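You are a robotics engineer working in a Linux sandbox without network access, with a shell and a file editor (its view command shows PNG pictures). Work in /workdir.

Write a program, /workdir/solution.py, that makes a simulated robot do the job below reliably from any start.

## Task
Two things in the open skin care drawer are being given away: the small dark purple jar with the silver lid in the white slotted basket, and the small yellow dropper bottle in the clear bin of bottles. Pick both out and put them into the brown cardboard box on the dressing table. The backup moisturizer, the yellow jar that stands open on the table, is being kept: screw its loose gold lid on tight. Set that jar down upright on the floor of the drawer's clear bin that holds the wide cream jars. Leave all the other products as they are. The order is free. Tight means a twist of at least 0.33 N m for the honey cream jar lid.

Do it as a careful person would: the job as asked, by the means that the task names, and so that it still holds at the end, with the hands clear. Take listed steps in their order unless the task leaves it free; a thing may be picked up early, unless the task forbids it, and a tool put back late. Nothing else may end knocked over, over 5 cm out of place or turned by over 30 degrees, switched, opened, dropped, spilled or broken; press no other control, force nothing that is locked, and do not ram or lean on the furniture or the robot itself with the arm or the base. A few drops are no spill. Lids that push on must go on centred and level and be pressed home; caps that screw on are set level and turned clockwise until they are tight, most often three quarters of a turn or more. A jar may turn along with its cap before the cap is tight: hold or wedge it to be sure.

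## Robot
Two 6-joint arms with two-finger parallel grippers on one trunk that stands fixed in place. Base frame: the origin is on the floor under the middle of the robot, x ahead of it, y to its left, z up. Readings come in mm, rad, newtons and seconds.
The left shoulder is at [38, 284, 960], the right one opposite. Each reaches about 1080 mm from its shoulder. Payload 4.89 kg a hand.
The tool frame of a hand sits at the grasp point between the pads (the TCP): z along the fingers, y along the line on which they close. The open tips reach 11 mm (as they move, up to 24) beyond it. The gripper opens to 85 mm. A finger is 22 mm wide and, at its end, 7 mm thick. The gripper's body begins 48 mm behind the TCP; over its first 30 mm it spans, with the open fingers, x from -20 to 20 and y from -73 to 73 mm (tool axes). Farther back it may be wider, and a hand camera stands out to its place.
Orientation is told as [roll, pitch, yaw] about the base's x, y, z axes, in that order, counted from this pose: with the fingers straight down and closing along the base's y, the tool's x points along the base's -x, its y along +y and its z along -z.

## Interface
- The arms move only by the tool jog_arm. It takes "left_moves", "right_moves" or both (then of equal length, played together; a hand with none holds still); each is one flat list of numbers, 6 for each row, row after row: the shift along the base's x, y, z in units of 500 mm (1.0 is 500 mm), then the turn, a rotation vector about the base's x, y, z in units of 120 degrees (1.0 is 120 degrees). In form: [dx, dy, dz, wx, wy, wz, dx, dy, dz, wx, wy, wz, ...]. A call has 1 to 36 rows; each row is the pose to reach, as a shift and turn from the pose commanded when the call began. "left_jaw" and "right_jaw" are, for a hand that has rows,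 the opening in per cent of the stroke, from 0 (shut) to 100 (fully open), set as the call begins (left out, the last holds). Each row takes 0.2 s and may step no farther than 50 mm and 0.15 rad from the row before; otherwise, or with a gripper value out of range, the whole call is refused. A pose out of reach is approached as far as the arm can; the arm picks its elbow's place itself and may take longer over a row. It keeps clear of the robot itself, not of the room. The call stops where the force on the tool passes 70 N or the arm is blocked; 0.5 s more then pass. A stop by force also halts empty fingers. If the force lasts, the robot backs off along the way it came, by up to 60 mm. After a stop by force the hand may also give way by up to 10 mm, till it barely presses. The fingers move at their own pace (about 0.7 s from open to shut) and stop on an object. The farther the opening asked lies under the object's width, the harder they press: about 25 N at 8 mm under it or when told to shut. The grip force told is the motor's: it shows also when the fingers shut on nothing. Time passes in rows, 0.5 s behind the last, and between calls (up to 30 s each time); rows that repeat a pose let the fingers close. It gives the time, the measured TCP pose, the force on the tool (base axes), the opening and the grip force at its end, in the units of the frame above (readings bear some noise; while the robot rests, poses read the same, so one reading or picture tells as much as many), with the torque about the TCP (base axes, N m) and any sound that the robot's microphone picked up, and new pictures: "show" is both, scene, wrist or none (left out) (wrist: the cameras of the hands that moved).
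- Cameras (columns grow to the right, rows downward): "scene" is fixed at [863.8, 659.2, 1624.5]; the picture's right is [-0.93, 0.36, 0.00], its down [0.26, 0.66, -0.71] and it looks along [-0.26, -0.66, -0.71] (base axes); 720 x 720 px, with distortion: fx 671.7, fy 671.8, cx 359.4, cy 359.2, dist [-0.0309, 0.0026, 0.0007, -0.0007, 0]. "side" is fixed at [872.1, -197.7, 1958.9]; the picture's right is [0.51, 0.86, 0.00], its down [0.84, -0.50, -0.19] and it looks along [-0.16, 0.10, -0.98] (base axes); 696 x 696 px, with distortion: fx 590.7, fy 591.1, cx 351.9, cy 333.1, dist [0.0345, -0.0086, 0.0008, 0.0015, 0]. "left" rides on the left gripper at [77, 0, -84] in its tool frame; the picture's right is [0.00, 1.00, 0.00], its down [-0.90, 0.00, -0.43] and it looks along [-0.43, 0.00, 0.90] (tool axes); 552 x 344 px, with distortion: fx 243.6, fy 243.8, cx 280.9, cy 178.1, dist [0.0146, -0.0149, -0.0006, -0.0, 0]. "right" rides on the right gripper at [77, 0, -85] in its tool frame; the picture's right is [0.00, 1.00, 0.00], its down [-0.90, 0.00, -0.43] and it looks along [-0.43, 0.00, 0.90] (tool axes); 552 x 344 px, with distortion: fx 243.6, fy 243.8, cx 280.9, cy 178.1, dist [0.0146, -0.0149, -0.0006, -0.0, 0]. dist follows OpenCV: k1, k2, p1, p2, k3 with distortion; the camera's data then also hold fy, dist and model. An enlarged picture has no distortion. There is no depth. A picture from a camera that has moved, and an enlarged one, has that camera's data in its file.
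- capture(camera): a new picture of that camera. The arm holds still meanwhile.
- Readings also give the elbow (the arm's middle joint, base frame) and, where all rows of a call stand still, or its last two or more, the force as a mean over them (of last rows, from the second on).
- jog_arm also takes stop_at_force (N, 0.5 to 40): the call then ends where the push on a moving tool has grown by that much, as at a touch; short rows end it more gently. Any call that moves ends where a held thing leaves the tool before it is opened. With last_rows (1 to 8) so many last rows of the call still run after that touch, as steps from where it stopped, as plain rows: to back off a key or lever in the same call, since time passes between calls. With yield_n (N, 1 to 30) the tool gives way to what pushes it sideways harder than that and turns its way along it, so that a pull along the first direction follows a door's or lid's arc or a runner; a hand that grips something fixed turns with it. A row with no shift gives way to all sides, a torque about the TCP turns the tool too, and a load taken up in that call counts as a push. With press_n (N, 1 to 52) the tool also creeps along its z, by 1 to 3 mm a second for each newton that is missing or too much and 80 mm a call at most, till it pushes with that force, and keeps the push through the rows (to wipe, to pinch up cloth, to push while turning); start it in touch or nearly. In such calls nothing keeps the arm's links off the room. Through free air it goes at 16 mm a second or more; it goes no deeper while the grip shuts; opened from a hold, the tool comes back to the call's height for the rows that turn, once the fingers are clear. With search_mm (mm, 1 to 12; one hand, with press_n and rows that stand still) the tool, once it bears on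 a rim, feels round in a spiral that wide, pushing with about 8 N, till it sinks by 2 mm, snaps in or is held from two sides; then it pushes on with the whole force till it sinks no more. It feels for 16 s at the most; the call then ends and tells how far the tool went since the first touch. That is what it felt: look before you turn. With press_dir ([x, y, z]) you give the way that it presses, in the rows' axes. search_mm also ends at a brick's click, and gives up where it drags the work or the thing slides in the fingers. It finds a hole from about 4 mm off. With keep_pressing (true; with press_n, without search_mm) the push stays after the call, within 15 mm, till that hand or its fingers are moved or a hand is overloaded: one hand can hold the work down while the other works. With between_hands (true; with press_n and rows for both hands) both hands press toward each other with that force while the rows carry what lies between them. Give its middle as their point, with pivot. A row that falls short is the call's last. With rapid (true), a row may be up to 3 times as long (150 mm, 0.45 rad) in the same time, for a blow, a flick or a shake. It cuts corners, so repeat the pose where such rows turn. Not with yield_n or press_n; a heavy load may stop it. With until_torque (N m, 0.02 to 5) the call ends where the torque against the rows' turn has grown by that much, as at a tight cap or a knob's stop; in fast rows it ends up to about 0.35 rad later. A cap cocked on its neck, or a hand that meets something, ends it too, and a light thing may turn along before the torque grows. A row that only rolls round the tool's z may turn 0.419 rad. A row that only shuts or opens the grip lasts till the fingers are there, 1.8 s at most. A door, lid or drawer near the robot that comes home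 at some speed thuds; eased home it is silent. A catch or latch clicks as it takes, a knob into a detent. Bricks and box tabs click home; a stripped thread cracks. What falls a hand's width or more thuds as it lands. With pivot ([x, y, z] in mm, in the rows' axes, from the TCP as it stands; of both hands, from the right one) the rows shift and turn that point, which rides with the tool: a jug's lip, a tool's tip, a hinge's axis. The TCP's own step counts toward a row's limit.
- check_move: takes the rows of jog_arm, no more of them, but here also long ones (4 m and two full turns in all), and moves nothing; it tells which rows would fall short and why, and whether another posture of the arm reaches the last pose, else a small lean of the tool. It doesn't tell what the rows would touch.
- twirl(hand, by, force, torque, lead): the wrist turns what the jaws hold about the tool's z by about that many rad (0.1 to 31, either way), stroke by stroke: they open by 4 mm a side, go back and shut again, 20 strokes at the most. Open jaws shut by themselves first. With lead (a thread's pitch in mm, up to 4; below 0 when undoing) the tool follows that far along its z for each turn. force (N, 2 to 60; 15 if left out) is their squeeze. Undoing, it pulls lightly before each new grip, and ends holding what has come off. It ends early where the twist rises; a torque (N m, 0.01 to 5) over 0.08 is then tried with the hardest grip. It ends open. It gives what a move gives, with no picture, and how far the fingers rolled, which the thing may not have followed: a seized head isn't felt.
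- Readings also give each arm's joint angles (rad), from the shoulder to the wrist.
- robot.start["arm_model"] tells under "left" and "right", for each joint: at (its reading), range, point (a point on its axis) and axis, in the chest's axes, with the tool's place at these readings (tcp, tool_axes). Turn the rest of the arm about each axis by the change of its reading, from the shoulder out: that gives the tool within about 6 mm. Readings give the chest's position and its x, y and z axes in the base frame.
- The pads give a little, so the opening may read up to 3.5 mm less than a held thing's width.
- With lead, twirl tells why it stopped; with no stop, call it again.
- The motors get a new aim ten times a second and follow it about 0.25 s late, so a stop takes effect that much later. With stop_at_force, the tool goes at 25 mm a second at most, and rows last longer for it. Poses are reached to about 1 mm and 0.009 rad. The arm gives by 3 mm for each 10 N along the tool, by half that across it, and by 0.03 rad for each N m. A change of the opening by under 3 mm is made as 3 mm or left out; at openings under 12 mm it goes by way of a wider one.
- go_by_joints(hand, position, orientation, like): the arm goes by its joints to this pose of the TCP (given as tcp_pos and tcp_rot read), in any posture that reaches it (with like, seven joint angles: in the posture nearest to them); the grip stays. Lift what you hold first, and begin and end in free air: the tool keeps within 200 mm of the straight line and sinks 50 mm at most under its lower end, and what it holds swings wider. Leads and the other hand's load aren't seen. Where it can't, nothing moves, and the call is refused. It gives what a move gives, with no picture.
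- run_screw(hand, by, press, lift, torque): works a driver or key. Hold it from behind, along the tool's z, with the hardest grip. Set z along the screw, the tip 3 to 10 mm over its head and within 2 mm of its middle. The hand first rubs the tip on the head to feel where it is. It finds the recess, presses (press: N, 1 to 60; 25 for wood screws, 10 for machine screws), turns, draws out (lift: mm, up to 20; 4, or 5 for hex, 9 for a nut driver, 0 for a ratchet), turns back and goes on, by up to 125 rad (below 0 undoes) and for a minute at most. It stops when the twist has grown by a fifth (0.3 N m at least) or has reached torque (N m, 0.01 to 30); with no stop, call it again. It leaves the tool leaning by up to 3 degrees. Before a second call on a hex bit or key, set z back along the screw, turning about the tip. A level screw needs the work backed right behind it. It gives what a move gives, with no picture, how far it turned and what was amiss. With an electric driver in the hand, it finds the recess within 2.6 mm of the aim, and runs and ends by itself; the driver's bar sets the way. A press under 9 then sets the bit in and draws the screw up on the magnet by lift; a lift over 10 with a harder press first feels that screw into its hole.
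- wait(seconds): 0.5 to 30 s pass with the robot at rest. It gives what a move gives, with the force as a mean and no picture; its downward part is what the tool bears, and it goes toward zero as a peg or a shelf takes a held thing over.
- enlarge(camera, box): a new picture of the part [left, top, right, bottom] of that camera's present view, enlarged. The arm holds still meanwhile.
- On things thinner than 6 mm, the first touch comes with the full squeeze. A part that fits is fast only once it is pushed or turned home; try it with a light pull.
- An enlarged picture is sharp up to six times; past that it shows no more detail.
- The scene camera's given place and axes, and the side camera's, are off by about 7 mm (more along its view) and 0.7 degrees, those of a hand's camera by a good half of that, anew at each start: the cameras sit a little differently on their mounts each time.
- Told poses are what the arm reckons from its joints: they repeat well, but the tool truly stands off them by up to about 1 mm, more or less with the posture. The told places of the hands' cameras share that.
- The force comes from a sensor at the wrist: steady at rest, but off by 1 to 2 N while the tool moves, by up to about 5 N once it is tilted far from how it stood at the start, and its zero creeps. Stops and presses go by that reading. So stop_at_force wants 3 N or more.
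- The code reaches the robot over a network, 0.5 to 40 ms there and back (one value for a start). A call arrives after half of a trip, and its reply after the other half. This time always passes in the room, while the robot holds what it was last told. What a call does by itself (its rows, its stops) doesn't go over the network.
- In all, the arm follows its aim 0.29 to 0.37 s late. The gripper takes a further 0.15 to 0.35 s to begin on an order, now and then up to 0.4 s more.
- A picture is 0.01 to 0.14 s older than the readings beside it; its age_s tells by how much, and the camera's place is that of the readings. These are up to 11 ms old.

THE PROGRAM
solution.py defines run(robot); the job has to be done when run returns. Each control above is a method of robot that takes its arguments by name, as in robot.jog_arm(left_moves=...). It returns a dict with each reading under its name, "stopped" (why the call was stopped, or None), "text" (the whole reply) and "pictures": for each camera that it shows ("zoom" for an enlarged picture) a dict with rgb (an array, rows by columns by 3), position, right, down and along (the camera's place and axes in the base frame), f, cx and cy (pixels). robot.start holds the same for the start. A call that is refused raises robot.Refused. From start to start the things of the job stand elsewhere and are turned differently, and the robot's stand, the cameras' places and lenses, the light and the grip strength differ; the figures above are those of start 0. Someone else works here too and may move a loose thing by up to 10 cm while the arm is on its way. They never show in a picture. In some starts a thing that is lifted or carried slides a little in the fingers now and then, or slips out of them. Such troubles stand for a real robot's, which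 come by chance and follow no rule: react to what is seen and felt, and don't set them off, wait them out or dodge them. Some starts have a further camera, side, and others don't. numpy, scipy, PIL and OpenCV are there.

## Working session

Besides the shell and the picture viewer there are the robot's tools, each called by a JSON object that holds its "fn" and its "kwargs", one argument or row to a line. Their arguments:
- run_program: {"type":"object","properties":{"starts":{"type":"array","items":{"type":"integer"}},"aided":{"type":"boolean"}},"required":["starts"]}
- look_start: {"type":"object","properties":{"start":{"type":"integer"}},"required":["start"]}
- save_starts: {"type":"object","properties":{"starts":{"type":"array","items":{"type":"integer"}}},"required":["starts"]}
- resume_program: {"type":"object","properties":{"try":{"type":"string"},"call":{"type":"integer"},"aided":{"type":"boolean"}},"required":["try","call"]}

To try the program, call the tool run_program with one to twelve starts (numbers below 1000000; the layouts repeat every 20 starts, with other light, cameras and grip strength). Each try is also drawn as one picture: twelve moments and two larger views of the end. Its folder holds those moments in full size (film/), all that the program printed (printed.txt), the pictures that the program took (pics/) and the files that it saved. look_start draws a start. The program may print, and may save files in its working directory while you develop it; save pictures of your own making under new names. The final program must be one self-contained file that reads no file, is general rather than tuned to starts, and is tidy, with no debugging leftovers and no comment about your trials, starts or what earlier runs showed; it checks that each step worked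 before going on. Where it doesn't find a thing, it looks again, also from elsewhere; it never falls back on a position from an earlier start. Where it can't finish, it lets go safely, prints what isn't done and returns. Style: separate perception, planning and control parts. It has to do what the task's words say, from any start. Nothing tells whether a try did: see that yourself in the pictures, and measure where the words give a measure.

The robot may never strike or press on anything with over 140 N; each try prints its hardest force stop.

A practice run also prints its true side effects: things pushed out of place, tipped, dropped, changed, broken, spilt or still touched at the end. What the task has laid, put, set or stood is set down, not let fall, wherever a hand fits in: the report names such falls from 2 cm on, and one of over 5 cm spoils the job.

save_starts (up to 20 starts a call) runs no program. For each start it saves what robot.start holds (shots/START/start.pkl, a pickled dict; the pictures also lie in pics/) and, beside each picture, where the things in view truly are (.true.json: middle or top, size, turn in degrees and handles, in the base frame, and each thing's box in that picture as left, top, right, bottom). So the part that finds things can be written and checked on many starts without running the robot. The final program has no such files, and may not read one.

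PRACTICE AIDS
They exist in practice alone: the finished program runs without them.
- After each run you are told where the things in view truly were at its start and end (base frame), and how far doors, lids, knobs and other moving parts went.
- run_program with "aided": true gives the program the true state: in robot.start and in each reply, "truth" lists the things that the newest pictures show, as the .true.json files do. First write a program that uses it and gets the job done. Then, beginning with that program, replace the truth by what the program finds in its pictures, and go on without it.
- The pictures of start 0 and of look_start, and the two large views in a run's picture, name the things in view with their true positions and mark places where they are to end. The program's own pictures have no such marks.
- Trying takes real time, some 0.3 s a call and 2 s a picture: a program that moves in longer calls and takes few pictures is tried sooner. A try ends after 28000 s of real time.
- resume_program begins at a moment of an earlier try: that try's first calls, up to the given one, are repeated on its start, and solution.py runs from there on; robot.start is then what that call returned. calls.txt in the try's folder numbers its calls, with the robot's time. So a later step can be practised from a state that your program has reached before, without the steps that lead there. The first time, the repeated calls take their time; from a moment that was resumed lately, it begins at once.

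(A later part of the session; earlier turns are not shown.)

{"fn": "run_program", "kwargs": {
  "starts": [20,21,22,23,24,25,26,27,28,29],
  "aided": true
}}

```text
start 20: the program ran to its end; ended at 61 s after 40 calls; force stops 0; side effects: none; picture: runs/010_start20/film.png
truly, at the start (base frame, mm): retinol cream jar middle [757.0, 129.0, 779.0], turned 0.0 degrees; give-away box middle [865.0, -458.0, 805.0], turned 96.0 degrees; glow oil bottle middle [817.0, 288.0, 757.0], turned -90.0 degrees; honey cream jar middle [925.0, -64.0, 780.0], turned -29.0 degrees; cream bin top [618.0, 285.0, 734.0], turned -90.0 degrees; rose lotion bottle cap middle [669.0, 196.0, 807.0], turned -90.0 degrees; neck cream jar lid middle [577.0, 210.0, 790.0], turned -90.0 degrees; vitamin serum bottle cap middle [721.0, 233.0, 802.0], turned -90.0 degrees; cream spatula middle [650.0, 306.0, 780.0], turned -62.0 degrees; renewing serum bottle dropper middle [722.0, 197.0, 786.0], turned -90.0 degrees; plumping cream jar lid middle [650.0, 306.0, 771.0], turned -90.0 degrees; barrier cream jar lid middle [646.0, 365.0, 776.0], turned -90.0 degrees; day lotion bottle cap middle [781.0, 292.0, 813.0], turned -90.0 degrees; neck cream jar middle [577.0, 210.0, 764.0], turned -90.0 degrees; essence bottle cap middle [765.0, 201.0, 809.0], turned -90.0 degrees; peptide serum bottle dropper middle [768.0, 245.0, 783.0], turned -90.0 degrees
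truly, at the end (base frame, mm): retinol cream jar middle [757.0, 129.0, 779.0], turned 0.0 degrees; give-away box middle [865.0, -458.0, 805.0], turned 96.0 degrees; glow oil bottle middle [817.0, 288.0, 757.0], turned -90.0 degrees; honey cream jar middle [925.0, -64.0, 780.0], turned -29.0 degrees; cream bin top [618.0, 285.0, 734.0], turned -90.0 degrees; honey cream jar lid middle [880.0, -180.0, 766.0], turned -90.0 degrees; sleep cream jar lid middle [1060.0, -105.0, 797.0], turned -132.0 degrees; aloe cream jar lid middle [1060.0, -270.0, 803.0], turned -15.0 degrees; shea butter jar lid middle [1077.0, -211.0, 795.0], turned -16.0 degrees; sleep cream jar middle [1060.0, -105.0, 781.0], turned -132.0 degrees; shea butter jar middle [1077.0, -211.0, 779.0], turned -16.0 degrees; aloe cream jar middle [1060.0, -270.0, 782.0], turned -15.0 degrees; day cream jar lid middle [1035.0, -25.0, 798.0], turned -40.0 degrees; day cream jar middle [1035.0, -25.0, 781.0], turned -40.0 degrees; eye patches carton middle [1118.0, -147.0, 819.0], turned -53.0 degrees; expired clay mask jar lid middle [1040.0, -360.0, 798.0], turned -90.0 degrees
truly, parts that move: skin care drawer slides from 0 (shut) to 445 (open) mm: 445 at the start, 445 to 445 on the way, 445 at the end
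5.3, 989.9] [-0.003, 0.297, -0.002] w 85.1 gf 0.1 F [-0.7, -0.7, -0.1] T [0.11, -0.1, -0.05] None
left -> [688. 285. 980.] at [687.7, 285.4, 980.3] [-0.002, 0.001, 1.501] w 85.1 gf 0.0 F [-0.3, 0.3, 1.0] T [-0.03, -0.07, -0.01] None
left -> [648. 245. 960.] at [648.4, 245.1, 959.6] [0.0, 0.0, 2.696] w 85.1 gf 0.1 F [0.3, -0.1, 0.2] T [0.02, 0.04, -0.01] None
left -> [688. 205. 980.] at [654.1, 240.9, 962.5] [0.007, 0.004, 2.988] w 85.1 gf 0.1 F [0.3, 0.7, 0.5] T [-0.1, 0.06, -0.01] None
left -> [757. 129. 900.] at [654.2, 241.0, 962.6] [0.012, -0.002, 2.988] w 85.1 gf 0.0 F [-0.3, 0.3, 0.8] T [-0.02, -0.03, -0.01] None
left -> [757. 129. 900.] at [757.3, 128.8, 899.8] [-0.002, -0.003, 0.0] w 85.1 gf 0.1 F [0.7, -0.5, 0.9] T [0.08, 0.11, -0.01] None
left -> [817. 288. 920.] at [817.5, 287.7, 920.7] [0.0, 0.005, 1.573] w 85.1 gf 0.1 F [0.7, 0.1, 0.3] T [0.0, 0.09, 0.0] None
left -> [857. 288. 920.] at [856.5, 288.3, 919.6] [0.002, -0.004, -0.004] w 85.1 gf 0.0 F [0.6, 0.3, 1.2] T [-0.01, 0.08, -0.02] None
left -> [568. 305. 920.] at [567.9, 305.0, 919.3] [0.0, 0.005, 2.802] w 85.1 gf 0.0 F [0.1, 0.4, 1.1] T [-0.03, 0.0, 0.0] None
left -> [ 500  400 1100] at [500.7, 400.3, 1100.4] [-0.003, 0.002, 0.998] w 85.1 gf 0.1 F [0.7, 0.7, 0.3] T [-0.1, 0.09, -0.02] None
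right -> [ 640 -400 1100] at [639.7, -400.4, 1099.7] [0.0, 0.251, 0.0] w 85.1 gf 0.1 F [-0.4, 0.8, -0.9] T [-0.1, -0.03, 0.03] None
right -> [ 640  -80 1100] at [639.9, -79.8, 1100.2] [0.0, 0.251, 0.0] w 85.1 gf 0.1 F [-1.1, 0.9, -0.6] T [-0.11, -0.13, 0.05] None
right -> [ 760 -120 1000] at [760.9, -120.2, 1000.2] [0.002, 0.002, 1.501] w 85.1 gf 0.1 F [0.1, 0.8, -0.1] T [-0.11, 0.01, 0.01] None
right -> [ 760 -250  980] at [759.1, -250.6, 980.0] [-0.002, -0.003, -1.503] w 85.1 gf 0.0 F [-0.5, 1.0, -0.6] T [-0.12, -0.05, 0.01] None
right -> [ 740 -150  960] at [740.5, -149.3, 960.2] [-0.006, -0.199, 0.004] w 85.1 gf 0.0 F [0.1, -1.3, 0.4] T [0.19, 0.03, 0.05] None
right -> [873.8 -85.1 870. ] at [873.5, -85.1, 869.2] [0.007, 0.004, 0.236] w 85.1 gf 0.0 F [-0.2, 0.3, -0.5] T [-0.05, -0.04, 0.02] None
right -> [873.8 -85.1 870. ] at [873.6, -85.3, 870.8] [-0.003, -0.002, -1.356] w 85.1 gf 0.0 F [-0.3, -0.6, -0.6] T [0.09, -0.06, 0.0] None
right -> [ 880. -180.  856.] at [880.3, -180.3, 856.5] [0.002, -0.003, 0.134] w 85.1 gf 0.0 F [0.1, 1.3, 0.3] T [-0.19, 0.01, -0.01] None
right -> [ 880. -180.  856.] at [880.2, -179.7, 855.5] [0.0, 0.0, -1.464] w 85.1 gf 0.0 F [0.0, 1.1, 0.3] T [-0.16, 0.0, 0.02] None

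start 21: the program ran to its end; ended at 59 s after 40 calls; force stops 0; side effects: none; picture: runs/010_start21/film.png
truly, at the start (base frame, mm): retinol cream jar middle [707.0, 229.0, 779.0], turned 0.0 degrees; give-away box middle [802.0, -458.0, 805.0], turned 120.0 degrees; glow oil bottle middle [767.0, 388.0, 757.0], turned -90.0 degrees; honey cream jar middle [811.0, 96.0, 780.0], turned -59.0 degrees; cream bin top [568.0, 385.0, 734.0], turned -90.0 degrees; rose lotion bottle cap middle [619.0, 296.0, 807.0], turned -90.0 degrees; renewing serum bottle dropper middle [672.0, 297.0, 786.0], turned -90.0 degrees; vitamin serum bottle cap middle [671.0, 333.0, 802.0], turned -90.0 degrees; essence bottle cap middle [715.0, 301.0, 809.0], turned -90.0 degrees; neck cream jar lid middle [527.0, 310.0, 790.0], turned -90.0 degrees; day lotion bottle cap middle [731.0, 392.0, 813.0], turned -90.0 degrees; peptide serum bottle dropper middle [718.0, 345.0, 783.0], turned -90.0 degrees; retinol cream jar lid middle [707.0, 229.0, 794.0], turned 0.0 degrees; lip scrub jar lid middle [642.0, 247.0, 775.0], turned 111.0 degrees; rose lotion bottle middle [619.0, 296.0, 768.0], turned -90.0 degrees; cream spatula middle [600.0, 406.0, 780.0], turned -62.0 degrees
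truly, at the end (base frame, mm): retinol cream jar middle [707.0, 229.0, 779.0], turned 0.0 degrees; give-away box middle [802.0, -458.0, 805.0], turned 120.0 degrees; glow oil bottle middle [767.0, 388.0, 757.0], turned -90.0 degrees; honey cream jar middle [811.0, 96.0, 780.0], turned -59.0 degrees; cream bin top [568.0, 385.0, 734.0], turned -90.0 degrees; honey cream jar lid middle [830.0, -80.0, 766.0], turned -90.0 degrees; sleep cream jar lid middle [1010.0, -5.0, 797.0], turned -132.0 degrees; aloe cream jar lid middle [1010.0, -170.0, 803.0], turned -15.0 degrees; shea butter jar lid middle [1028.0, -111.0, 795.0], turned -16.0 degrees; sleep cream jar middle [1010.0, -5.0, 781.0], turned -132.0 degrees; shea butter jar middle [1028.0, -111.0, 779.0], turned -16.0 degrees; aloe cream jar middle [1010.0, -170.0, 782.0], turned -15.0 degrees; day cream jar lid middle [985.0, 75.0, 798.0], turned -40.0 degrees; day cream jar middle [985.0, 75.0, 781.0], turned -40.0 degrees; eye patches carton middle [1068.0, -47.0, 819.0], turned -53.0 degrees; expired clay mask jar lid middle [990.0, -260.0, 798.0], turned -90.0 degrees
truly, parts that move: skin care drawer slides from 0 (shut) to 445 (open) mm: 445 at the start, 445 to 445 on the way, 445 at the end
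-0.003] w 85.2 gf 0.0 F [-0.4, -0.1, 0.7] T [0.04, -0.12, 0.02] None
left -> [638. 385. 980.] at [638.4, 384.7, 980.7] [0.0, -0.002, 1.503] w 85.2 gf 0.1 F [-0.2, -0.3, 0.0] T [0.03, -0.04, 0.02] None
left -> [598. 345. 960.] at [597.7, 345.3, 959.4] [-0.002, 0.002, 2.698] w 85.2 gf 0.1 F [-0.3, 0.0, -0.5] T [0.0, -0.04, 0.01] None
left -> [638. 305. 980.] at [606.9, 336.5, 963.7] [-0.002, 0.0, -3.125] w 85.2 gf 0.0 F [-0.5, 0.1, 0.0] T [-0.02, -0.07, 0.02] None
left -> [707. 229. 900.] at [606.9, 336.5, 963.6] [-0.002, 0.0, -3.125] w 85.2 gf 0.2 F [-0.3, 0.2, 0.0] T [-0.03, -0.03, 0.02] None
left -> [707. 229. 900.] at [607.4, 337.8, 964.0] [0.011, 0.004, -3.126] w 85.2 gf 0.1 F [-0.2, 0.3, -0.1] T [-0.04, -0.03, 0.02] None
left -> [767. 388. 920.] at [767.0, 388.0, 919.3] [0.0, -0.005, 1.574] w 85.2 gf 0.0 F [-0.8, -0.3, -0.1] T [0.02, -0.12, 0.01] None
left -> [807. 388. 920.] at [807.0, 387.9, 919.9] [-0.002, -0.002, 0.002] w 85.2 gf 0.1 F [-0.5, 0.7, 0.1] T [-0.11, -0.08, 0.02] None
left -> [518. 405. 920.] at [517.6, 405.3, 920.0] [-0.003, 0.007, 2.792] w 85.2 gf 0.0 F [-0.3, 0.1, -0.2] T [-0.01, -0.05, 0.01] None
left -> [ 500  400 1100] at [500.0, 399.9, 1100.0] [0.001, -0.007, 1.0] w 85.2 gf 0.0 F [-0.1, 0.3, -0.8] T [-0.04, -0.02, 0.0] None
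right -> [ 640 -400 1100] at [639.8, -400.3, 1099.4] [-0.001, 0.246, -0.002] w 85.2 gf 0.0 F [-0.3, 0.2, -0.2] T [-0.01, 0.0, 0.01] None
right -> [ 640  -80 1100] at [640.5, -79.5, 1100.8] [0.0, 0.255, -0.002] w 85.2 gf 0.1 F [0.5, 0.2, 0.5] T [-0.01, 0.06, 0.0] None
right -> [ 760 -120 1000] at [759.9, -120.2, 1000.4] [0.004, -0.002, 1.506] w 85.2 gf 0.1 F [-0.5, 0.2, -0.4] T [-0.04, -0.05, -0.01] None
right -> [ 760 -250  980] at [760.2, -250.4, 979.6] [-0.003, 0.003, -1.499] w 85.2 gf 0.1 F [-0.4, 0.1, -0.1] T [-0.02, -0.06, -0.02] None
right -> [ 740 -150  960] at [739.5, -149.7, 959.6] [-0.004, -0.204, -0.002] w 85.2 gf 0.1 F [-0.4, -0.8, -0.6] T [0.12, -0.1, -0.01] None
right -> [785.3  78.3 870. ] at [785.8, 78.7, 869.8] [0.002, 0.0, 0.452] w 85.2 gf 0.0 F [-0.1, -0.4, -0.6] T [0.06, -0.02, -0.01] None
right -> [785.3  78.3 870. ] at [784.8, 78.2, 870.4] [0.0, 0.003, -1.145] w 85.2 gf 0.1 F [-0.1, -0.2, -0.3] T [0.04, -0.01, -0.02] None
right -> [830. -80. 856.] at [830.3, -80.4, 856.1] [0.005, -0.004, 0.266] w 85.2 gf 0.1 F [-0.6, 0.1, -1.0] T [-0.01, -0.06, -0.01] None
right -> [830. -80. 856.] at [830.0, -80.2, 856.0] [-0.002, 0.0, -1.334] w 85.2 gf 0.1 F [-0.3, -0.1, -0.5] T [0.02, -0.04, 0.0] None

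start 22: the program ran to its end; ended at 64 s after 40 calls; force stops 0; side effects: none; picture: runs/010_start22/film.png
truly, at the start (base frame, mm): retinol cream jar middle [657.0, 129.0, 779.0], turned 0.0 degrees; give-away box middle [712.0, -501.0, 805.0], turned 108.0 degrees; glow oil bottle middle [717.0, 288.0, 757.0], turned -90.0 degrees; honey cream jar middle [669.0, -162.0, 780.0], turned 115.0 degrees; cream bin top [518.0, 285.0, 734.0], turned -90.0 degrees; rose lotion bottle cap middle [569.0, 196.0, 807.0], turned -90.0 degrees; renewing serum bottle dropper middle [622.0, 197.0, 786.0], turned -90.0 degrees; vitamin serum bottle cap middle [621.0, 233.0, 802.0], turned -90.0 degrees; neck cream jar lid middle [477.0, 210.0, 790.0], turned -90.0 degrees; essence bottle cap middle [665.0, 201.0, 809.0], turned -90.0 degrees; retinol cream jar lid middle [657.0, 129.0, 794.0], turned 0.0 degrees; lip scrub jar lid middle [592.0, 147.0, 775.0], turned 111.0 degrees; peptide serum bottle dropper middle [668.0, 245.0, 783.0], turned -90.0 degrees; rose lotion bottle middle [569.0, 196.0, 768.0], turned -90.0 degrees; day lotion bottle cap middle [681.0, 292.0, 813.0], turned -90.0 degrees; lip scrub jar middle [596.0, 145.0, 763.0], turned 111.0 degrees
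truly, at the end (base frame, mm): retinol cream jar middle [657.0, 129.0, 779.0], turned 0.0 degrees; give-away box middle [712.0, -501.0, 805.0], turned 108.0 degrees; glow oil bottle middle [717.0, 288.0, 757.0], turned -90.0 degrees; honey cream jar middle [669.0, -162.0, 780.0], turned 115.0 degrees; cream bin top [518.0, 285.0, 734.0], turned -90.0 degrees; honey cream jar lid middle [780.0, -180.0, 766.0], turned -90.0 degrees; sleep cream jar lid middle [960.0, -105.0, 797.0], turned -132.0 degrees; aloe cream jar lid middle [960.0, -270.0, 803.0], turned -15.0 degrees; shea butter jar lid middle [977.0, -211.0, 795.0], turned -16.0 degrees; sleep cream jar middle [960.0, -105.0, 781.0], turned -132.0 degrees; aloe cream jar middle [960.0, -270.0, 782.0], turned -15.0 degrees; shea butter jar middle [977.0, -211.0, 779.0], turned -16.0 degrees; day cream jar lid middle [935.0, -25.0, 798.0], turned -40.0 degrees; day cream jar middle [935.0, -25.0, 781.0], turned -40.0 degrees; eye patches carton middle [1018.0, -147.0, 819.0], turned -53.0 degrees; expired clay mask jar lid middle [940.0, -360.0, 798.0], turned -90.0 degrees
truly, parts that move: skin care drawer slides from 0 (shut) to 445 (open) mm: 445 at the start, 445 to 445 on the way, 445 at the end
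[0.002, 0.3, -0.002] w 85.2 gf 0.1 F [-0.2, -0.3, 0.5] T [0.05, -0.07, -0.01] None
left -> [588. 285. 980.] at [587.7, 285.1, 980.3] [-0.005, 0.009, 1.503] w 85.2 gf 0.1 F [0.1, -0.9, -0.7] T [0.12, 0.0, -0.01] None
left -> [548. 245. 960.] at [547.6, 245.2, 960.1] [0.002, -0.002, 2.7] w 85.2 gf 0.0 F [-0.1, -0.1, -0.1] T [0.03, -0.02, -0.01] None
left -> [588. 205. 980.] at [553.6, 241.0, 963.1] [0.007, -0.004, 2.971] w 85.2 gf 0.2 F [-0.6, -0.3, -0.7] T [0.03, -0.08, -0.01] None
left -> [657. 129. 900.] at [553.5, 240.9, 962.0] [0.006, -0.004, 2.97] w 85.2 gf 0.0 F [0.0, 0.1, -0.5] T [-0.03, 0.01, -0.01] None
left -> [657. 129. 900.] at [657.4, 129.3, 900.4] [0.002, -0.003, 0.007] w 85.2 gf 0.0 F [-0.1, -0.5, 0.3] T [0.06, 0.0, -0.01] None
left -> [717. 288. 920.] at [717.4, 288.4, 919.9] [-0.004, 0.004, 1.564] w 85.2 gf 0.1 F [-0.4, -0.5, -0.4] T [0.07, -0.05, 0.01] None
left -> [757. 288. 920.] at [756.4, 287.4, 920.0] [0.005, 0.0, 0.005] w 85.2 gf 0.0 F [0.2, -0.6, 0.6] T [0.07, 0.02, -0.02] None
left -> [468. 305. 920.] at [468.2, 305.1, 920.0] [0.0, 0.0, 2.801] w 85.2 gf 0.1 F [0.4, -1.0, -0.5] T [0.14, 0.05, -0.01] None
left -> [ 500  400 1100] at [500.3, 400.0, 1100.0] [-0.004, -0.002, 1.002] w 85.2 gf 0.1 F [0.2, -0.2, 0.1] T [0.03, 0.03, -0.02] None
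right -> [ 640 -400 1100] at [640.1, -400.1, 1099.8] [0.003, 0.248, 0.0] w 85.2 gf 0.1 F [-0.2, 0.7, 0.1] T [-0.11, -0.03, 0.0] None
right -> [ 640  -80 1100] at [640.0, -79.7, 1100.4] [-0.003, 0.251, -0.002] w 85.2 gf 0.1 F [0.0, 0.4, 0.2] T [-0.07, -0.04, -0.01] None
right -> [ 760 -120 1000] at [760.4, -120.3, 1000.2] [0.0, 0.0, 1.499] w 85.2 gf 0.2 F [-0.2, -0.3, 0.2] T [0.04, -0.01, -0.01] None
right -> [ 760 -250  980] at [759.7, -249.7, 979.7] [0.002, 0.002, -1.497] w 85.2 gf 0.1 F [-0.1, 0.2, -0.1] T [-0.04, -0.03, -0.02] None
right -> [ 740 -150  960] at [740.1, -150.5, 960.3] [-0.005, -0.201, 0.0] w 85.2 gf 0.1 F [0.1, -0.9, -0.1] T [0.14, 0.0, 0.03] None
right -> [ 669. -162.  870.] at [668.5, -161.9, 869.9] [0.003, 0.0, 0.249] w 85.2 gf 0.0 F [0.5, -0.4, 0.1] T [0.05, 0.05, 0.0] None
right -> [ 669. -162.  870.] at [669.4, -162.0, 870.1] [0.002, 0.0, -1.347] w 85.2 gf 0.0 F [0.3, -0.2, -0.2] T [0.03, 0.01, -0.01] None
right -> [ 780. -180.  856.] at [779.8, -180.4, 855.7] [-0.005, 0.002, 0.168] w 85.2 gf 0.0 F [-0.3, -0.4, 0.3] T [0.04, -0.06, -0.01] None
right -> [ 780. -180.  856.] at [780.0, -180.1, 855.9] [0.0, 0.0, -1.426] w 85.2 gf 0.1 F [0.0, -0.1, -0.3] T [0.0, -0.02, -0.01] None

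start 23: the program ran to its end; ended at 62 s after 40 calls; force stops 0; side effects: none; picture: runs/010_start23/film.png
truly, at the start (base frame, mm): retinol cream jar middle [657.0, 129.0, 779.0], turned 0.0 degrees; give-away box middle [739.0, -546.0, 805.0], turned -18.0 degrees; glow oil bottle middle [717.0, 288.0, 757.0], turned -90.0 degrees; honey cream jar middle [871.0, -181.0, 780.0], turned -176.0 degrees; cream bin top [518.0, 285.0, 734.0], turned -90.0 degrees; rose lotion bottle cap middle [569.0, 196.0, 807.0], turned -90.0 degrees; renewing serum bottle dropper middle [622.0, 197.0, 786.0], turned -90.0 degrees; neck cream jar lid middle [477.0, 210.0, 790.0], turned -90.0 degrees; vitamin serum bottle cap middle [621.0, 233.0, 802.0], turned -90.0 degrees; essence bottle cap middle [665.0, 201.0, 809.0], turned -90.0 degrees; lip scrub jar lid middle [592.0, 147.0, 775.0], turned 111.0 degrees; day lotion bottle cap middle [681.0, 292.0, 813.0], turned -90.0 degrees; peptide serum bottle dropper middle [668.0, 245.0, 783.0], turned -90.0 degrees; rose lotion bottle middle [569.0, 196.0, 768.0], turned -90.0 degrees; retinol cream jar lid middle [657.0, 129.0, 794.0], turned 0.0 degrees; cream spatula middle [550.0, 306.0, 780.0], turned -62.0 degrees
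truly, at the end (base frame, mm): retinol cream jar middle [657.0, 129.0, 779.0], turned 0.0 degrees; give-away box middle [739.0, -546.0, 805.0], turned -18.0 degrees; glow oil bottle middle [717.0, 288.0, 757.0], turned -90.0 degrees; honey cream jar middle [871.0, -181.0, 780.0], turned -176.0 degrees; cream bin top [518.0, 285.0, 734.0], turned -90.0 degrees; honey cream jar lid middle [780.0, -180.0, 766.0], turned -90.0 degrees; sleep cream jar lid middle [960.0, -105.0, 797.0], turned -132.0 degrees; aloe cream jar lid middle [960.0, -270.0, 803.0], turned -15.0 degrees; shea butter jar lid middle [977.0, -211.0, 795.0], turned -16.0 degrees; sleep cream jar middle [960.0, -105.0, 781.0], turned -132.0 degrees; aloe cream jar middle [960.0, -270.0, 782.0], turned -15.0 degrees; shea butter jar middle [977.0, -211.0, 779.0], turned -16.0 degrees; day cream jar lid middle [935.0, -25.0, 798.0], turned -40.0 degrees; day cream jar middle [935.0, -25.0, 781.0], turned -40.0 degrees; eye patches carton middle [1018.0, -147.0, 819.0], turned -53.0 degrees; expired clay mask jar lid middle [940.0, -360.0, 798.0], turned -90.0 degrees
truly, parts that move: skin care drawer slides from 0 (shut) to 445 (open) mm: 445 at the start, 445 to 445 on the way, 445 at the end
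 [597.7, 245.0, 990.1] [0.007, 0.298, 0.0] w 85.3 gf 0.0 F [-1.0, -0.5, -0.5] T [0.08, -0.12, -0.05] None
left -> [588. 285. 980.] at [587.9, 284.8, 980.2] [-0.003, 0.002, 1.501] w 85.3 gf 0.0 F [0.1, -0.1, 0.1] T [0.02, -0.01, -0.01] None
left -> [548. 245. 960.] at [548.2, 244.9, 959.5] [0.0, 0.0, 2.704] w 85.3 gf 0.0 F [0.3, 0.5, 0.4] T [-0.07, 0.04, 0.0] None
left -> [588. 205. 980.] at [553.2, 240.7, 962.5] [0.0, 0.0, 2.969] w 85.3 gf 0.1 F [-0.3, 0.3, -0.3] T [-0.04, -0.05, 0.0] None
left -> [657. 129. 900.] at [554.1, 241.4, 962.6] [0.0, 0.0, 2.976] w 85.3 gf 0.1 F [0.0, 0.2, -0.3] T [-0.04, -0.02, -0.01] None
left -> [657. 129. 900.] at [657.1, 129.0, 899.7] [0.009, 0.002, 0.0] w 85.3 gf 0.0 F [-0.5, 0.0, -0.4] T [0.01, -0.07, 0.0] None
left -> [717. 288. 920.] at [717.4, 288.1, 919.7] [-0.002, -0.002, 1.567] w 85.3 gf 0.1 F [0.0, 0.1, -0.1] T [0.0, -0.01, 0.0] None
left -> [757. 288. 920.] at [756.5, 288.2, 920.3] [-0.002, 0.0, -0.002] w 85.3 gf 0.1 F [-0.5, 0.1, -0.3] T [-0.04, -0.08, 0.0] None
left -> [468. 305. 920.] at [468.2, 304.8, 919.7] [0.0, 0.003, 2.801] w 85.3 gf 0.2 F [0.8, 0.2, -0.5] T [-0.02, 0.11, -0.01] None
left -> [ 500  400 1100] at [499.4, 400.2, 1100.7] [-0.005, -0.005, 1.0] w 85.3 gf 0.1 F [0.0, 0.2, -0.9] T [-0.02, 0.0, 0.0] None
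right -> [ 640 -400 1100] at [640.2, -399.9, 1099.2] [0.0, 0.253, 0.0] w 85.3 gf 0.0 F [0.1, 0.1, 0.0] T [-0.02, 0.01, -0.01] None
right -> [ 640  -80 1100] at [639.9, -79.8, 1100.2] [0.0, 0.253, 0.0] w 85.3 gf 0.1 F [-0.2, -0.1, 0.7] T [0.02, -0.07, 0.0] None
right -> [ 760 -120 1000] at [760.0, -120.2, 1000.3] [-0.002, -0.005, 1.496] w 85.3 gf 0.1 F [0.0, 0.4, 0.0] T [-0.06, -0.01, 0.0] None
right -> [ 760 -250  980] at [760.2, -250.1, 979.9] [0.002, 0.0, -1.494] w 85.3 gf 0.0 F [0.3, 0.6, 0.0] T [-0.09, 0.04, -0.01] None
right -> [ 740 -150  960] at [740.0, -150.5, 960.3] [-0.004, -0.195, -0.004] w 85.3 gf 0.1 F [0.3, -0.2, -0.5] T [0.04, 0.02, 0.0] None
right -> [ 871. -181.  870.] at [870.8, -180.7, 870.0] [0.003, -0.007, 0.14] w 85.3 gf 0.1 F [0.2, -0.1, -0.1] T [0.02, 0.02, 0.0] None
right -> [ 871. -181.  870.] at [871.2, -180.7, 869.7] [-0.002, 0.002, -1.462] w 85.3 gf 0.1 F [-0.1, 0.4, 0.0] T [-0.06, -0.03, -0.01] None
right -> [ 780. -180.  856.] at [779.3, -180.2, 856.4] [-0.002, 0.002, 0.166] w 85.3 gf 0.0 F [0.3, -0.3, 0.2] T [0.05, 0.04, -0.01] None
right -> [ 780. -180.  856.] at [780.7, -180.0, 856.1] [0.003, -0.002, -1.424] w 85.3 gf 0.0 F [0.1, -0.2, 0.2] T [0.03, 0.01, 0.0] None

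start 24: the program ran to its end; ended at 58 s after 40 calls; force stops 0; side effects: none; picture: runs/010_start24/film.png
truly, at the start (base frame, mm): retinol cream jar middle [707.0, 229.0, 779.0], turned 0.0 degrees; give-away box middle [787.0, -427.0, 805.0], turned -119.0 degrees; glow oil bottle middle [767.0, 388.0, 757.0], turned -90.0 degrees; honey cream jar middle [854.0, 68.0, 780.0], turned 100.0 degrees; cream bin top [568.0, 385.0, 734.0], turned -90.0 degrees; rose lotion bottle cap middle [619.0, 296.0, 807.0], turned -90.0 degrees; renewing serum bottle dropper middle [672.0, 297.0, 786.0], turned -90.0 degrees; vitamin serum bottle cap middle [671.0, 333.0, 802.0], turned -90.0 degrees; neck cream jar lid middle [527.0, 310.0, 790.0], turned -90.0 degrees; essence bottle cap middle [715.0, 301.0, 809.0], turned -90.0 degrees; day lotion bottle cap middle [731.0, 392.0, 813.0], turned -90.0 degrees; retinol cream jar lid middle [707.0, 229.0, 794.0], turned 0.0 degrees; peptide serum bottle dropper middle [718.0, 345.0, 783.0], turned -90.0 degrees; lip scrub jar lid middle [642.0, 247.0, 775.0], turned 111.0 degrees; rose lotion bottle middle [619.0, 296.0, 768.0], turned -90.0 degrees; cream spatula middle [600.0, 406.0, 780.0], turned -62.0 degrees
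truly, at the end (base frame, mm): retinol cream jar middle [707.0, 229.0, 779.0], turned 0.0 degrees; give-away box middle [787.0, -427.0, 805.0], turned -119.0 degrees; glow oil bottle middle [767.0, 388.0, 757.0], turned -90.0 degrees; honey cream jar middle [854.0, 68.0, 780.0], turned 100.0 degrees; cream bin top [568.0, 385.0, 734.0], turned -90.0 degrees; honey cream jar lid middle [830.0, -80.0, 766.0], turned -90.0 degrees; sleep cream jar lid middle [1010.0, -5.0, 797.0], turned -132.0 degrees; aloe cream jar lid middle [1010.0, -170.0, 803.0], turned -15.0 degrees; shea butter jar lid middle [1028.0, -111.0, 795.0], turned -16.0 degrees; sleep cream jar middle [1010.0, -5.0, 781.0], turned -132.0 degrees; shea butter jar middle [1028.0, -111.0, 779.0], turned -16.0 degrees; aloe cream jar middle [1010.0, -170.0, 782.0], turned -15.0 degrees; day cream jar lid middle [985.0, 75.0, 798.0], turned -40.0 degrees; day cream jar middle [985.0, 75.0, 781.0], turned -40.0 degrees; eye patches carton middle [1068.0, -47.0, 819.0], turned -53.0 degrees; expired clay mask jar lid middle [990.0, -260.0, 798.0], turned -90.0 degrees
truly, parts that move: skin care drawer slides from 0 (shut) to 445 (open) mm: 445 at the start, 445 to 445 on the way, 445 at the end
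007, 0.298, 0.001] w 85.2 gf 0.1 F [0.8, -0.2, 0.3] T [0.0, 0.13, -0.05] None
left -> [638. 385. 980.] at [638.0, 384.4, 980.4] [0.0, 0.005, 1.498] w 85.2 gf 0.2 F [0.3, -0.7, -0.1] T [0.11, 0.05, -0.03] None
left -> [598. 345. 960.] at [597.6, 345.4, 960.1] [-0.003, -0.001, 2.698] w 85.2 gf 0.1 F [0.1, -0.6, -0.3] T [0.09, 0.06, -0.01] None
left -> [638. 305. 980.] at [605.7, 337.5, 964.5] [0.004, -0.005, -3.126] w 85.2 gf 0.1 F [0.5, 0.1, -1.1] T [-0.02, 0.09, -0.03] None
left -> [707. 229. 900.] at [606.9, 338.2, 964.4] [0.004, -0.003, -3.128] w 85.2 gf 0.1 F [-0.2, -0.5, -0.9] T [0.09, -0.01, -0.01] None
left -> [707. 229. 900.] at [606.9, 338.1, 964.5] [0.004, -0.003, -3.128] w 85.2 gf 0.1 F [0.1, -0.7, -0.8] T [0.11, 0.02, 0.01] None
left -> [767. 388. 920.] at [767.0, 388.5, 919.5] [0.003, 0.003, 1.574] w 85.2 gf 0.1 F [-0.2, -0.3, 0.4] T [0.05, -0.01, -0.01] None
left -> [807. 388. 920.] at [806.5, 388.2, 919.7] [0.0, -0.004, 0.0] w 85.2 gf 0.0 F [0.3, -0.2, -0.3] T [0.04, 0.07, -0.04] None
left -> [518. 405. 920.] at [518.5, 405.0, 920.0] [-0.005, 0.003, 2.801] w 85.2 gf 0.0 F [0.6, 0.0, -0.1] T [0.01, 0.12, -0.01] None
left -> [ 500  400 1100] at [500.1, 399.5, 1100.2] [0.005, -0.005, 1.002] w 85.2 gf 0.1 F [0.5, -0.2, -0.4] T [0.04, 0.09, -0.03] None
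right -> [ 640 -400 1100] at [640.4, -399.8, 1099.5] [0.002, 0.251, 0.007] w 85.2 gf 0.1 F [0.3, 0.1, 0.4] T [-0.03, 0.02, -0.01] None
right -> [ 640  -80 1100] at [639.5, -79.6, 1100.2] [0.0, 0.251, -0.002] w 85.2 gf 0.1 F [0.2, 0.4, 0.6] T [-0.06, -0.01, 0.02] None
right -> [ 760 -120 1000] at [760.4, -120.5, 1000.2] [-0.002, -0.005, 1.498] w 85.2 gf 0.1 F [0.6, 0.0, 0.0] T [-0.02, 0.05, -0.01] None
right -> [ 760 -250  980] at [760.3, -250.1, 979.7] [0.001, 0.003, -1.499] w 85.2 gf 0.0 F [0.3, 0.7, -0.2] T [-0.1, 0.05, 0.01] None
right -> [ 740 -150  960] at [739.7, -149.9, 960.5] [-0.003, -0.203, -0.004] w 85.2 gf 0.1 F [0.2, -0.5, -0.4] T [0.08, -0.01, 0.0] None
right -> [809.7  40.8 870. ] at [809.0, 40.8, 869.8] [0.005, 0.003, 0.403] w 85.2 gf 0.1 F [0.4, -0.2, 0.1] T [0.02, 0.04, -0.01] None
right -> [809.7  40.8 870. ] at [809.8, 40.5, 869.9] [-0.003, 0.005, -1.196] w 85.2 gf 0.1 F [0.3, 0.1, 0.0] T [-0.03, 0.04, -0.01] None
right -> [830. -80. 856.] at [830.5, -79.8, 856.1] [0.005, -0.005, 0.265] w 85.2 gf 0.0 F [0.0, 0.9, 0.1] T [-0.13, 0.01, 0.01] None
right -> [830. -80. 856.] at [830.3, -79.8, 856.2] [-0.005, -0.001, -1.334] w 85.2 gf 0.1 F [0.2, -0.2, -0.2] T [0.02, 0.01, -0.01] None

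start 25: the program ran to its end; ended at 59 s after 40 calls; force stops 0; side effects: none; picture: runs/010_start25/film.png
truly, at the start (base frame, mm): retinol cream jar middle [657.0, 229.0, 779.0], turned 0.0 degrees; give-away box middle [767.0, -434.0, 805.0], turned -73.0 degrees; glow oil bottle middle [717.0, 388.0, 757.0], turned -90.0 degrees; honey cream jar middle [670.0, 71.0, 780.0], turned 45.0 degrees; cream bin top [518.0, 385.0, 734.0], turned -90.0 degrees; rose lotion bottle cap middle [569.0, 296.0, 807.0], turned -90.0 degrees; renewing serum bottle dropper middle [622.0, 298.0, 786.0], turned -90.0 degrees; vitamin serum bottle cap middle [621.0, 333.0, 802.0], turned -90.0 degrees; essence bottle cap middle [665.0, 301.0, 809.0], turned -90.0 degrees; neck cream jar lid middle [477.0, 310.0, 790.0], turned -90.0 degrees; day lotion bottle cap middle [681.0, 392.0, 813.0], turned -90.0 degrees; peptide serum bottle dropper middle [668.0, 345.0, 783.0], turned -90.0 degrees; retinol cream jar lid middle [657.0, 229.0, 794.0], turned 0.0 degrees; lip scrub jar lid middle [592.0, 247.0, 775.0], turned 111.0 degrees; rose lotion bottle middle [569.0, 296.0, 768.0], turned -90.0 degrees; cream spatula middle [550.0, 406.0, 780.0], turned -62.0 degrees
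truly, at the end (base frame, mm): retinol cream jar middle [657.0, 229.0, 779.0], turned 0.0 degrees; give-away box middle [767.0, -434.0, 805.0], turned -73.0 degrees; glow oil bottle middle [717.0, 388.0, 757.0], turned -90.0 degrees; honey cream jar middle [670.0, 71.0, 780.0], turned 45.0 degrees; cream bin top [518.0, 385.0, 734.0], turned -90.0 degrees; honey cream jar lid middle [780.0, -80.0, 766.0], turned -90.0 degrees; sleep cream jar lid middle [960.0, -5.0, 797.0], turned -132.0 degrees; aloe cream jar lid middle [960.0, -170.0, 803.0], turned -15.0 degrees; shea butter jar lid middle [978.0, -111.0, 795.0], turned -16.0 degrees; sleep cream jar middle [960.0, -5.0, 781.0], turned -132.0 degrees; aloe cream jar middle [960.0, -170.0, 782.0], turned -15.0 degrees; shea butter jar middle [978.0, -111.0, 779.0], turned -16.0 degrees; day cream jar lid middle [935.0, 75.0, 798.0], turned -40.0 degrees; day cream jar middle [935.0, 75.0, 781.0], turned -40.0 degrees; eye patches carton middle [1018.0, -46.0, 819.0], turned -53.0 degrees; expired clay mask jar lid middle [940.0, -260.0, 798.0], turned -90.0 degrees
truly, parts that move: skin care drawer slides from 0 (shut) to 445 (open) mm: 445 at the start, 445 to 445 on the way, 445 at the end
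 [598.0, 344.6, 990.3] [-0.004, 0.299, 0.0] w 85.3 gf 0.0 F [0.8, 0.2, 0.6] T [-0.04, 0.07, -0.01] None
left -> [588. 385. 980.] at [588.5, 385.5, 980.3] [0.002, 0.005, 1.503] w 85.3 gf 0.1 F [0.4, 0.4, -0.3] T [-0.06, 0.05, 0.0] None
left -> [548. 345. 960.] at [547.9, 344.5, 959.5] [0.0, -0.005, 2.702] w 85.3 gf 0.1 F [0.5, 0.4, 0.1] T [-0.05, 0.08, 0.0] None
left -> [588. 305. 980.] at [556.5, 336.7, 964.0] [-0.002, -0.005, -3.12] w 85.3 gf 0.0 F [0.0, 0.4, -0.4] T [-0.05, 0.01, -0.01] None
left -> [657. 229. 900.] at [557.4, 337.1, 964.1] [-0.002, -0.005, -3.122] w 85.3 gf 0.0 F [0.1, 0.4, -0.5] T [-0.06, 0.03, -0.01] None
left -> [657. 229. 900.] at [557.3, 337.2, 964.1] [0.005, 0.0, -3.114] w 85.3 gf 0.0 F [0.4, 0.4, -0.6] T [-0.04, 0.06, -0.02] None
left -> [717. 388. 920.] at [717.1, 388.7, 919.7] [0.005, -0.004, 1.567] w 85.3 gf 0.0 F [0.3, 0.5, -0.3] T [-0.08, 0.04, -0.01] None
left -> [757. 388. 920.] at [756.9, 387.7, 920.2] [0.0, 0.002, 0.005] w 85.3 gf 0.2 F [0.3, 0.5, 0.2] T [-0.07, 0.05, -0.01] None
left -> [468. 405. 920.] at [468.0, 405.3, 920.2] [-0.007, -0.003, 2.798] w 85.3 gf 0.1 F [0.9, 0.5, -0.3] T [-0.06, 0.12, -0.01] None
left -> [ 500  400 1100] at [500.4, 399.9, 1100.1] [0.0, 0.0, 0.997] w 85.3 gf 0.1 F [0.3, 0.8, -0.3] T [-0.11, 0.04, -0.02] None
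right -> [ 640 -400 1100] at [639.9, -400.1, 1099.3] [0.002, 0.253, 0.0] w 85.3 gf 0.1 F [0.3, -0.4, -0.3] T [0.05, 0.05, -0.01] None
right -> [ 640  -80 1100] at [640.3, -79.5, 1100.7] [0.002, 0.253, 0.0] w 85.3 gf 0.1 F [-0.4, 0.2, 0.6] T [-0.02, -0.1, 0.01] None
right -> [ 760 -120 1000] at [759.9, -120.9, 999.3] [-0.005, -0.004, 1.503] w 85.3 gf 0.0 F [-0.8, 0.3, 0.7] T [-0.04, -0.11, 0.01] None
right -> [ 760 -250  980] at [760.1, -249.9, 980.6] [0.002, -0.005, -1.505] w 85.3 gf 0.0 F [-0.3, 0.8, 0.2] T [-0.11, -0.03, -0.01] None
right -> [ 740 -150  960] at [740.0, -149.5, 959.8] [0.0, -0.196, 0.001] w 85.3 gf 0.0 F [-0.1, -0.2, -0.2] T [0.04, -0.04, 0.01] None
right -> [670.  71. 870.] at [670.1, 71.3, 870.0] [-0.002, 0.0, 0.529] w 85.3 gf 0.1 F [-0.5, -0.4, -0.3] T [0.06, -0.1, 0.0] None
right -> [670.  71. 870.] at [669.7, 71.1, 870.2] [-0.002, 0.0, -1.075] w 85.3 gf 0.0 F [0.0, 0.0, 0.1] T [0.0, -0.01, 0.0] None
right -> [780. -80. 856.] at [780.3, -80.8, 855.8] [0.002, -0.002, 0.293] w 85.3 gf 0.1 F [-1.0, 0.1, -0.8] T [-0.02, -0.15, 0.0] None
right -> [780. -80. 856.] at [779.6, -79.8, 855.7] [0.0, -0.002, -1.309] w 85.3 gf 0.0 F [0.4, -0.2, -0.2] T [0.03, 0.06, 0.01] None

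start 26: the program ran to its end; ended at 63 s after 40 calls; force stops 0; side effects: none; picture: runs/010_start26/film.png
truly, at the start (base frame, mm): retinol cream jar middle [707.0, 129.0, 779.0], turned 0.0 degrees; give-away box middle [793.0, -500.0, 805.0], turned 52.0 degrees; glow oil bottle middle [767.0, 288.0, 757.0], turned -90.0 degrees; honey cream jar middle [750.0, -104.0, 780.0], turned -10.0 degrees; cream bin top [568.0, 285.0, 734.0], turned -90.0 degrees; rose lotion bottle cap middle [619.0, 196.0, 807.0], turned -90.0 degrees; vitamin serum bottle cap middle [671.0, 233.0, 802.0], turned -90.0 degrees; day lotion bottle cap middle [731.0, 292.0, 813.0], turned -90.0 degrees; renewing serum bottle dropper middle [672.0, 197.0, 786.0], turned -90.0 degrees; neck cream jar lid middle [527.0, 210.0, 790.0], turned -90.0 degrees; cream spatula middle [600.0, 306.0, 780.0], turned -62.0 degrees; essence bottle cap middle [715.0, 201.0, 809.0], turned -90.0 degrees; peptide serum bottle dropper middle [718.0, 245.0, 783.0], turned -90.0 degrees; plumping cream jar lid middle [600.0, 306.0, 771.0], turned -90.0 degrees; barrier cream jar lid middle [596.0, 365.0, 776.0], turned -90.0 degrees; face mist bottle cap middle [745.0, 376.0, 801.0], turned -50.0 degrees
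truly, at the end (base frame, mm): retinol cream jar middle [707.0, 129.0, 779.0], turned 0.0 degrees; give-away box middle [793.0, -500.0, 805.0], turned 52.0 degrees; glow oil bottle middle [767.0, 288.0, 757.0], turned -90.0 degrees; honey cream jar middle [750.0, -104.0, 780.0], turned -10.0 degrees; cream bin top [568.0, 285.0, 734.0], turned -90.0 degrees; honey cream jar lid middle [830.0, -180.0, 766.0], turned -90.0 degrees; sleep cream jar lid middle [1010.0, -105.0, 797.0], turned -132.0 degrees; aloe cream jar lid middle [1010.0, -270.0, 803.0], turned -15.0 degrees; shea butter jar lid middle [1027.0, -211.0, 795.0], turned -16.0 degrees; sleep cream jar middle [1010.0, -105.0, 781.0], turned -132.0 degrees; aloe cream jar middle [1010.0, -270.0, 782.0], turned -15.0 degrees; shea butter jar middle [1027.0, -211.0, 779.0], turned -16.0 degrees; day cream jar lid middle [985.0, -25.0, 798.0], turned -40.0 degrees; day cream jar middle [985.0, -25.0, 781.0], turned -40.0 degrees; eye patches carton middle [1068.0, -147.0, 819.0], turned -53.0 degrees; expired clay mask jar lid middle [990.0, -360.0, 798.0], turned -90.0 degrees
truly, parts that move: skin care drawer slides from 0 (shut) to 445 (open) mm: 445 at the start, 445 to 445 on the way, 445 at the end
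9, 0.005] w 85.1 gf 0.1 F [-0.3, 0.8, -1.6] T [-0.15, 0.06, 0.02] None
left -> [638. 285. 980.] at [638.0, 285.2, 980.1] [0.004, 0.004, 1.496] w 85.1 gf 0.1 F [-0.7, -0.1, -0.6] T [0.02, -0.1, 0.01] None
left -> [598. 245. 960.] at [598.3, 244.8, 960.2] [-0.003, -0.005, 2.7] w 85.1 gf 0.0 F [0.2, 0.2, -0.3] T [-0.02, 0.04, 0.01] None
left -> [638. 205. 980.] at [604.0, 239.8, 963.1] [-0.004, -0.005, 2.976] w 85.1 gf 0.0 F [-0.4, -0.4, -0.5] T [0.05, -0.05, -0.01] None
left -> [707. 129. 900.] at [603.9, 239.9, 962.7] [-0.004, -0.005, 2.976] w 85.1 gf 0.0 F [-0.9, 0.0, 0.0] T [-0.01, -0.13, -0.01] None
left -> [707. 129. 900.] at [707.0, 129.8, 899.6] [0.006, 0.005, 0.002] w 85.1 gf 0.0 F [-0.3, 0.0, 0.0] T [0.01, -0.03, 0.01] None
left -> [767. 288. 920.] at [766.9, 287.2, 920.5] [0.002, -0.007, 1.571] w 85.1 gf 0.0 F [-0.1, -0.3, -0.3] T [0.04, -0.03, -0.02] None
left -> [807. 288. 920.] at [806.8, 288.7, 919.9] [-0.003, 0.002, 0.0] w 85.1 gf 0.1 F [-0.5, 0.0, -0.4] T [-0.02, -0.06, -0.02] None
left -> [518. 305. 920.] at [518.5, 304.8, 919.9] [-0.002, 0.004, 2.798] w 85.1 gf 0.1 F [-0.4, 0.1, 0.0] T [0.01, -0.05, 0.01] None
left -> [ 500  400 1100] at [499.8, 400.0, 1100.5] [-0.004, 0.0, 1.002] w 85.1 gf 0.1 F [-0.3, 0.0, -0.6] T [0.01, -0.05, -0.02] None
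right -> [ 640 -400 1100] at [640.0, -400.5, 1099.6] [-0.002, 0.249, 0.002] w 85.1 gf 0.1 F [-0.4, 0.0, 0.1] T [0.0, -0.07, 0.0] None
right -> [ 640  -80 1100] at [639.9, -79.9, 1101.1] [0.0, 0.249, 0.0] w 85.1 gf 0.0 F [-0.3, -0.1, 0.1] T [0.01, -0.06, 0.0] None
right -> [ 760 -120 1000] at [760.1, -120.3, 999.9] [0.004, 0.009, 1.499] w 85.1 gf 0.1 F [-0.5, 0.0, 0.1] T [0.0, -0.07, -0.01] None
right -> [ 760 -250  980] at [760.2, -250.1, 980.1] [-0.005, -0.004, -1.498] w 85.1 gf 0.0 F [0.1, 0.3, -0.1] T [-0.04, 0.02, -0.01] None
right -> [ 740 -150  960] at [739.8, -149.8, 959.5] [0.003, -0.199, -0.002] w 85.1 gf 0.0 F [-0.4, 0.2, -0.2] T [-0.04, -0.05, 0.0] None
right -> [ 750. -104.  870.] at [749.4, -103.9, 869.6] [0.0, -0.005, 0.277] w 85.1 gf 0.1 F [-0.4, 0.0, 0.3] T [0.0, -0.06, 0.0] None
right -> [ 750. -104.  870.] at [750.2, -104.2, 870.0] [0.002, 0.002, -1.316] w 85.1 gf 0.0 F [-0.3, -0.2, 0.3] T [0.01, -0.05, -0.01] None
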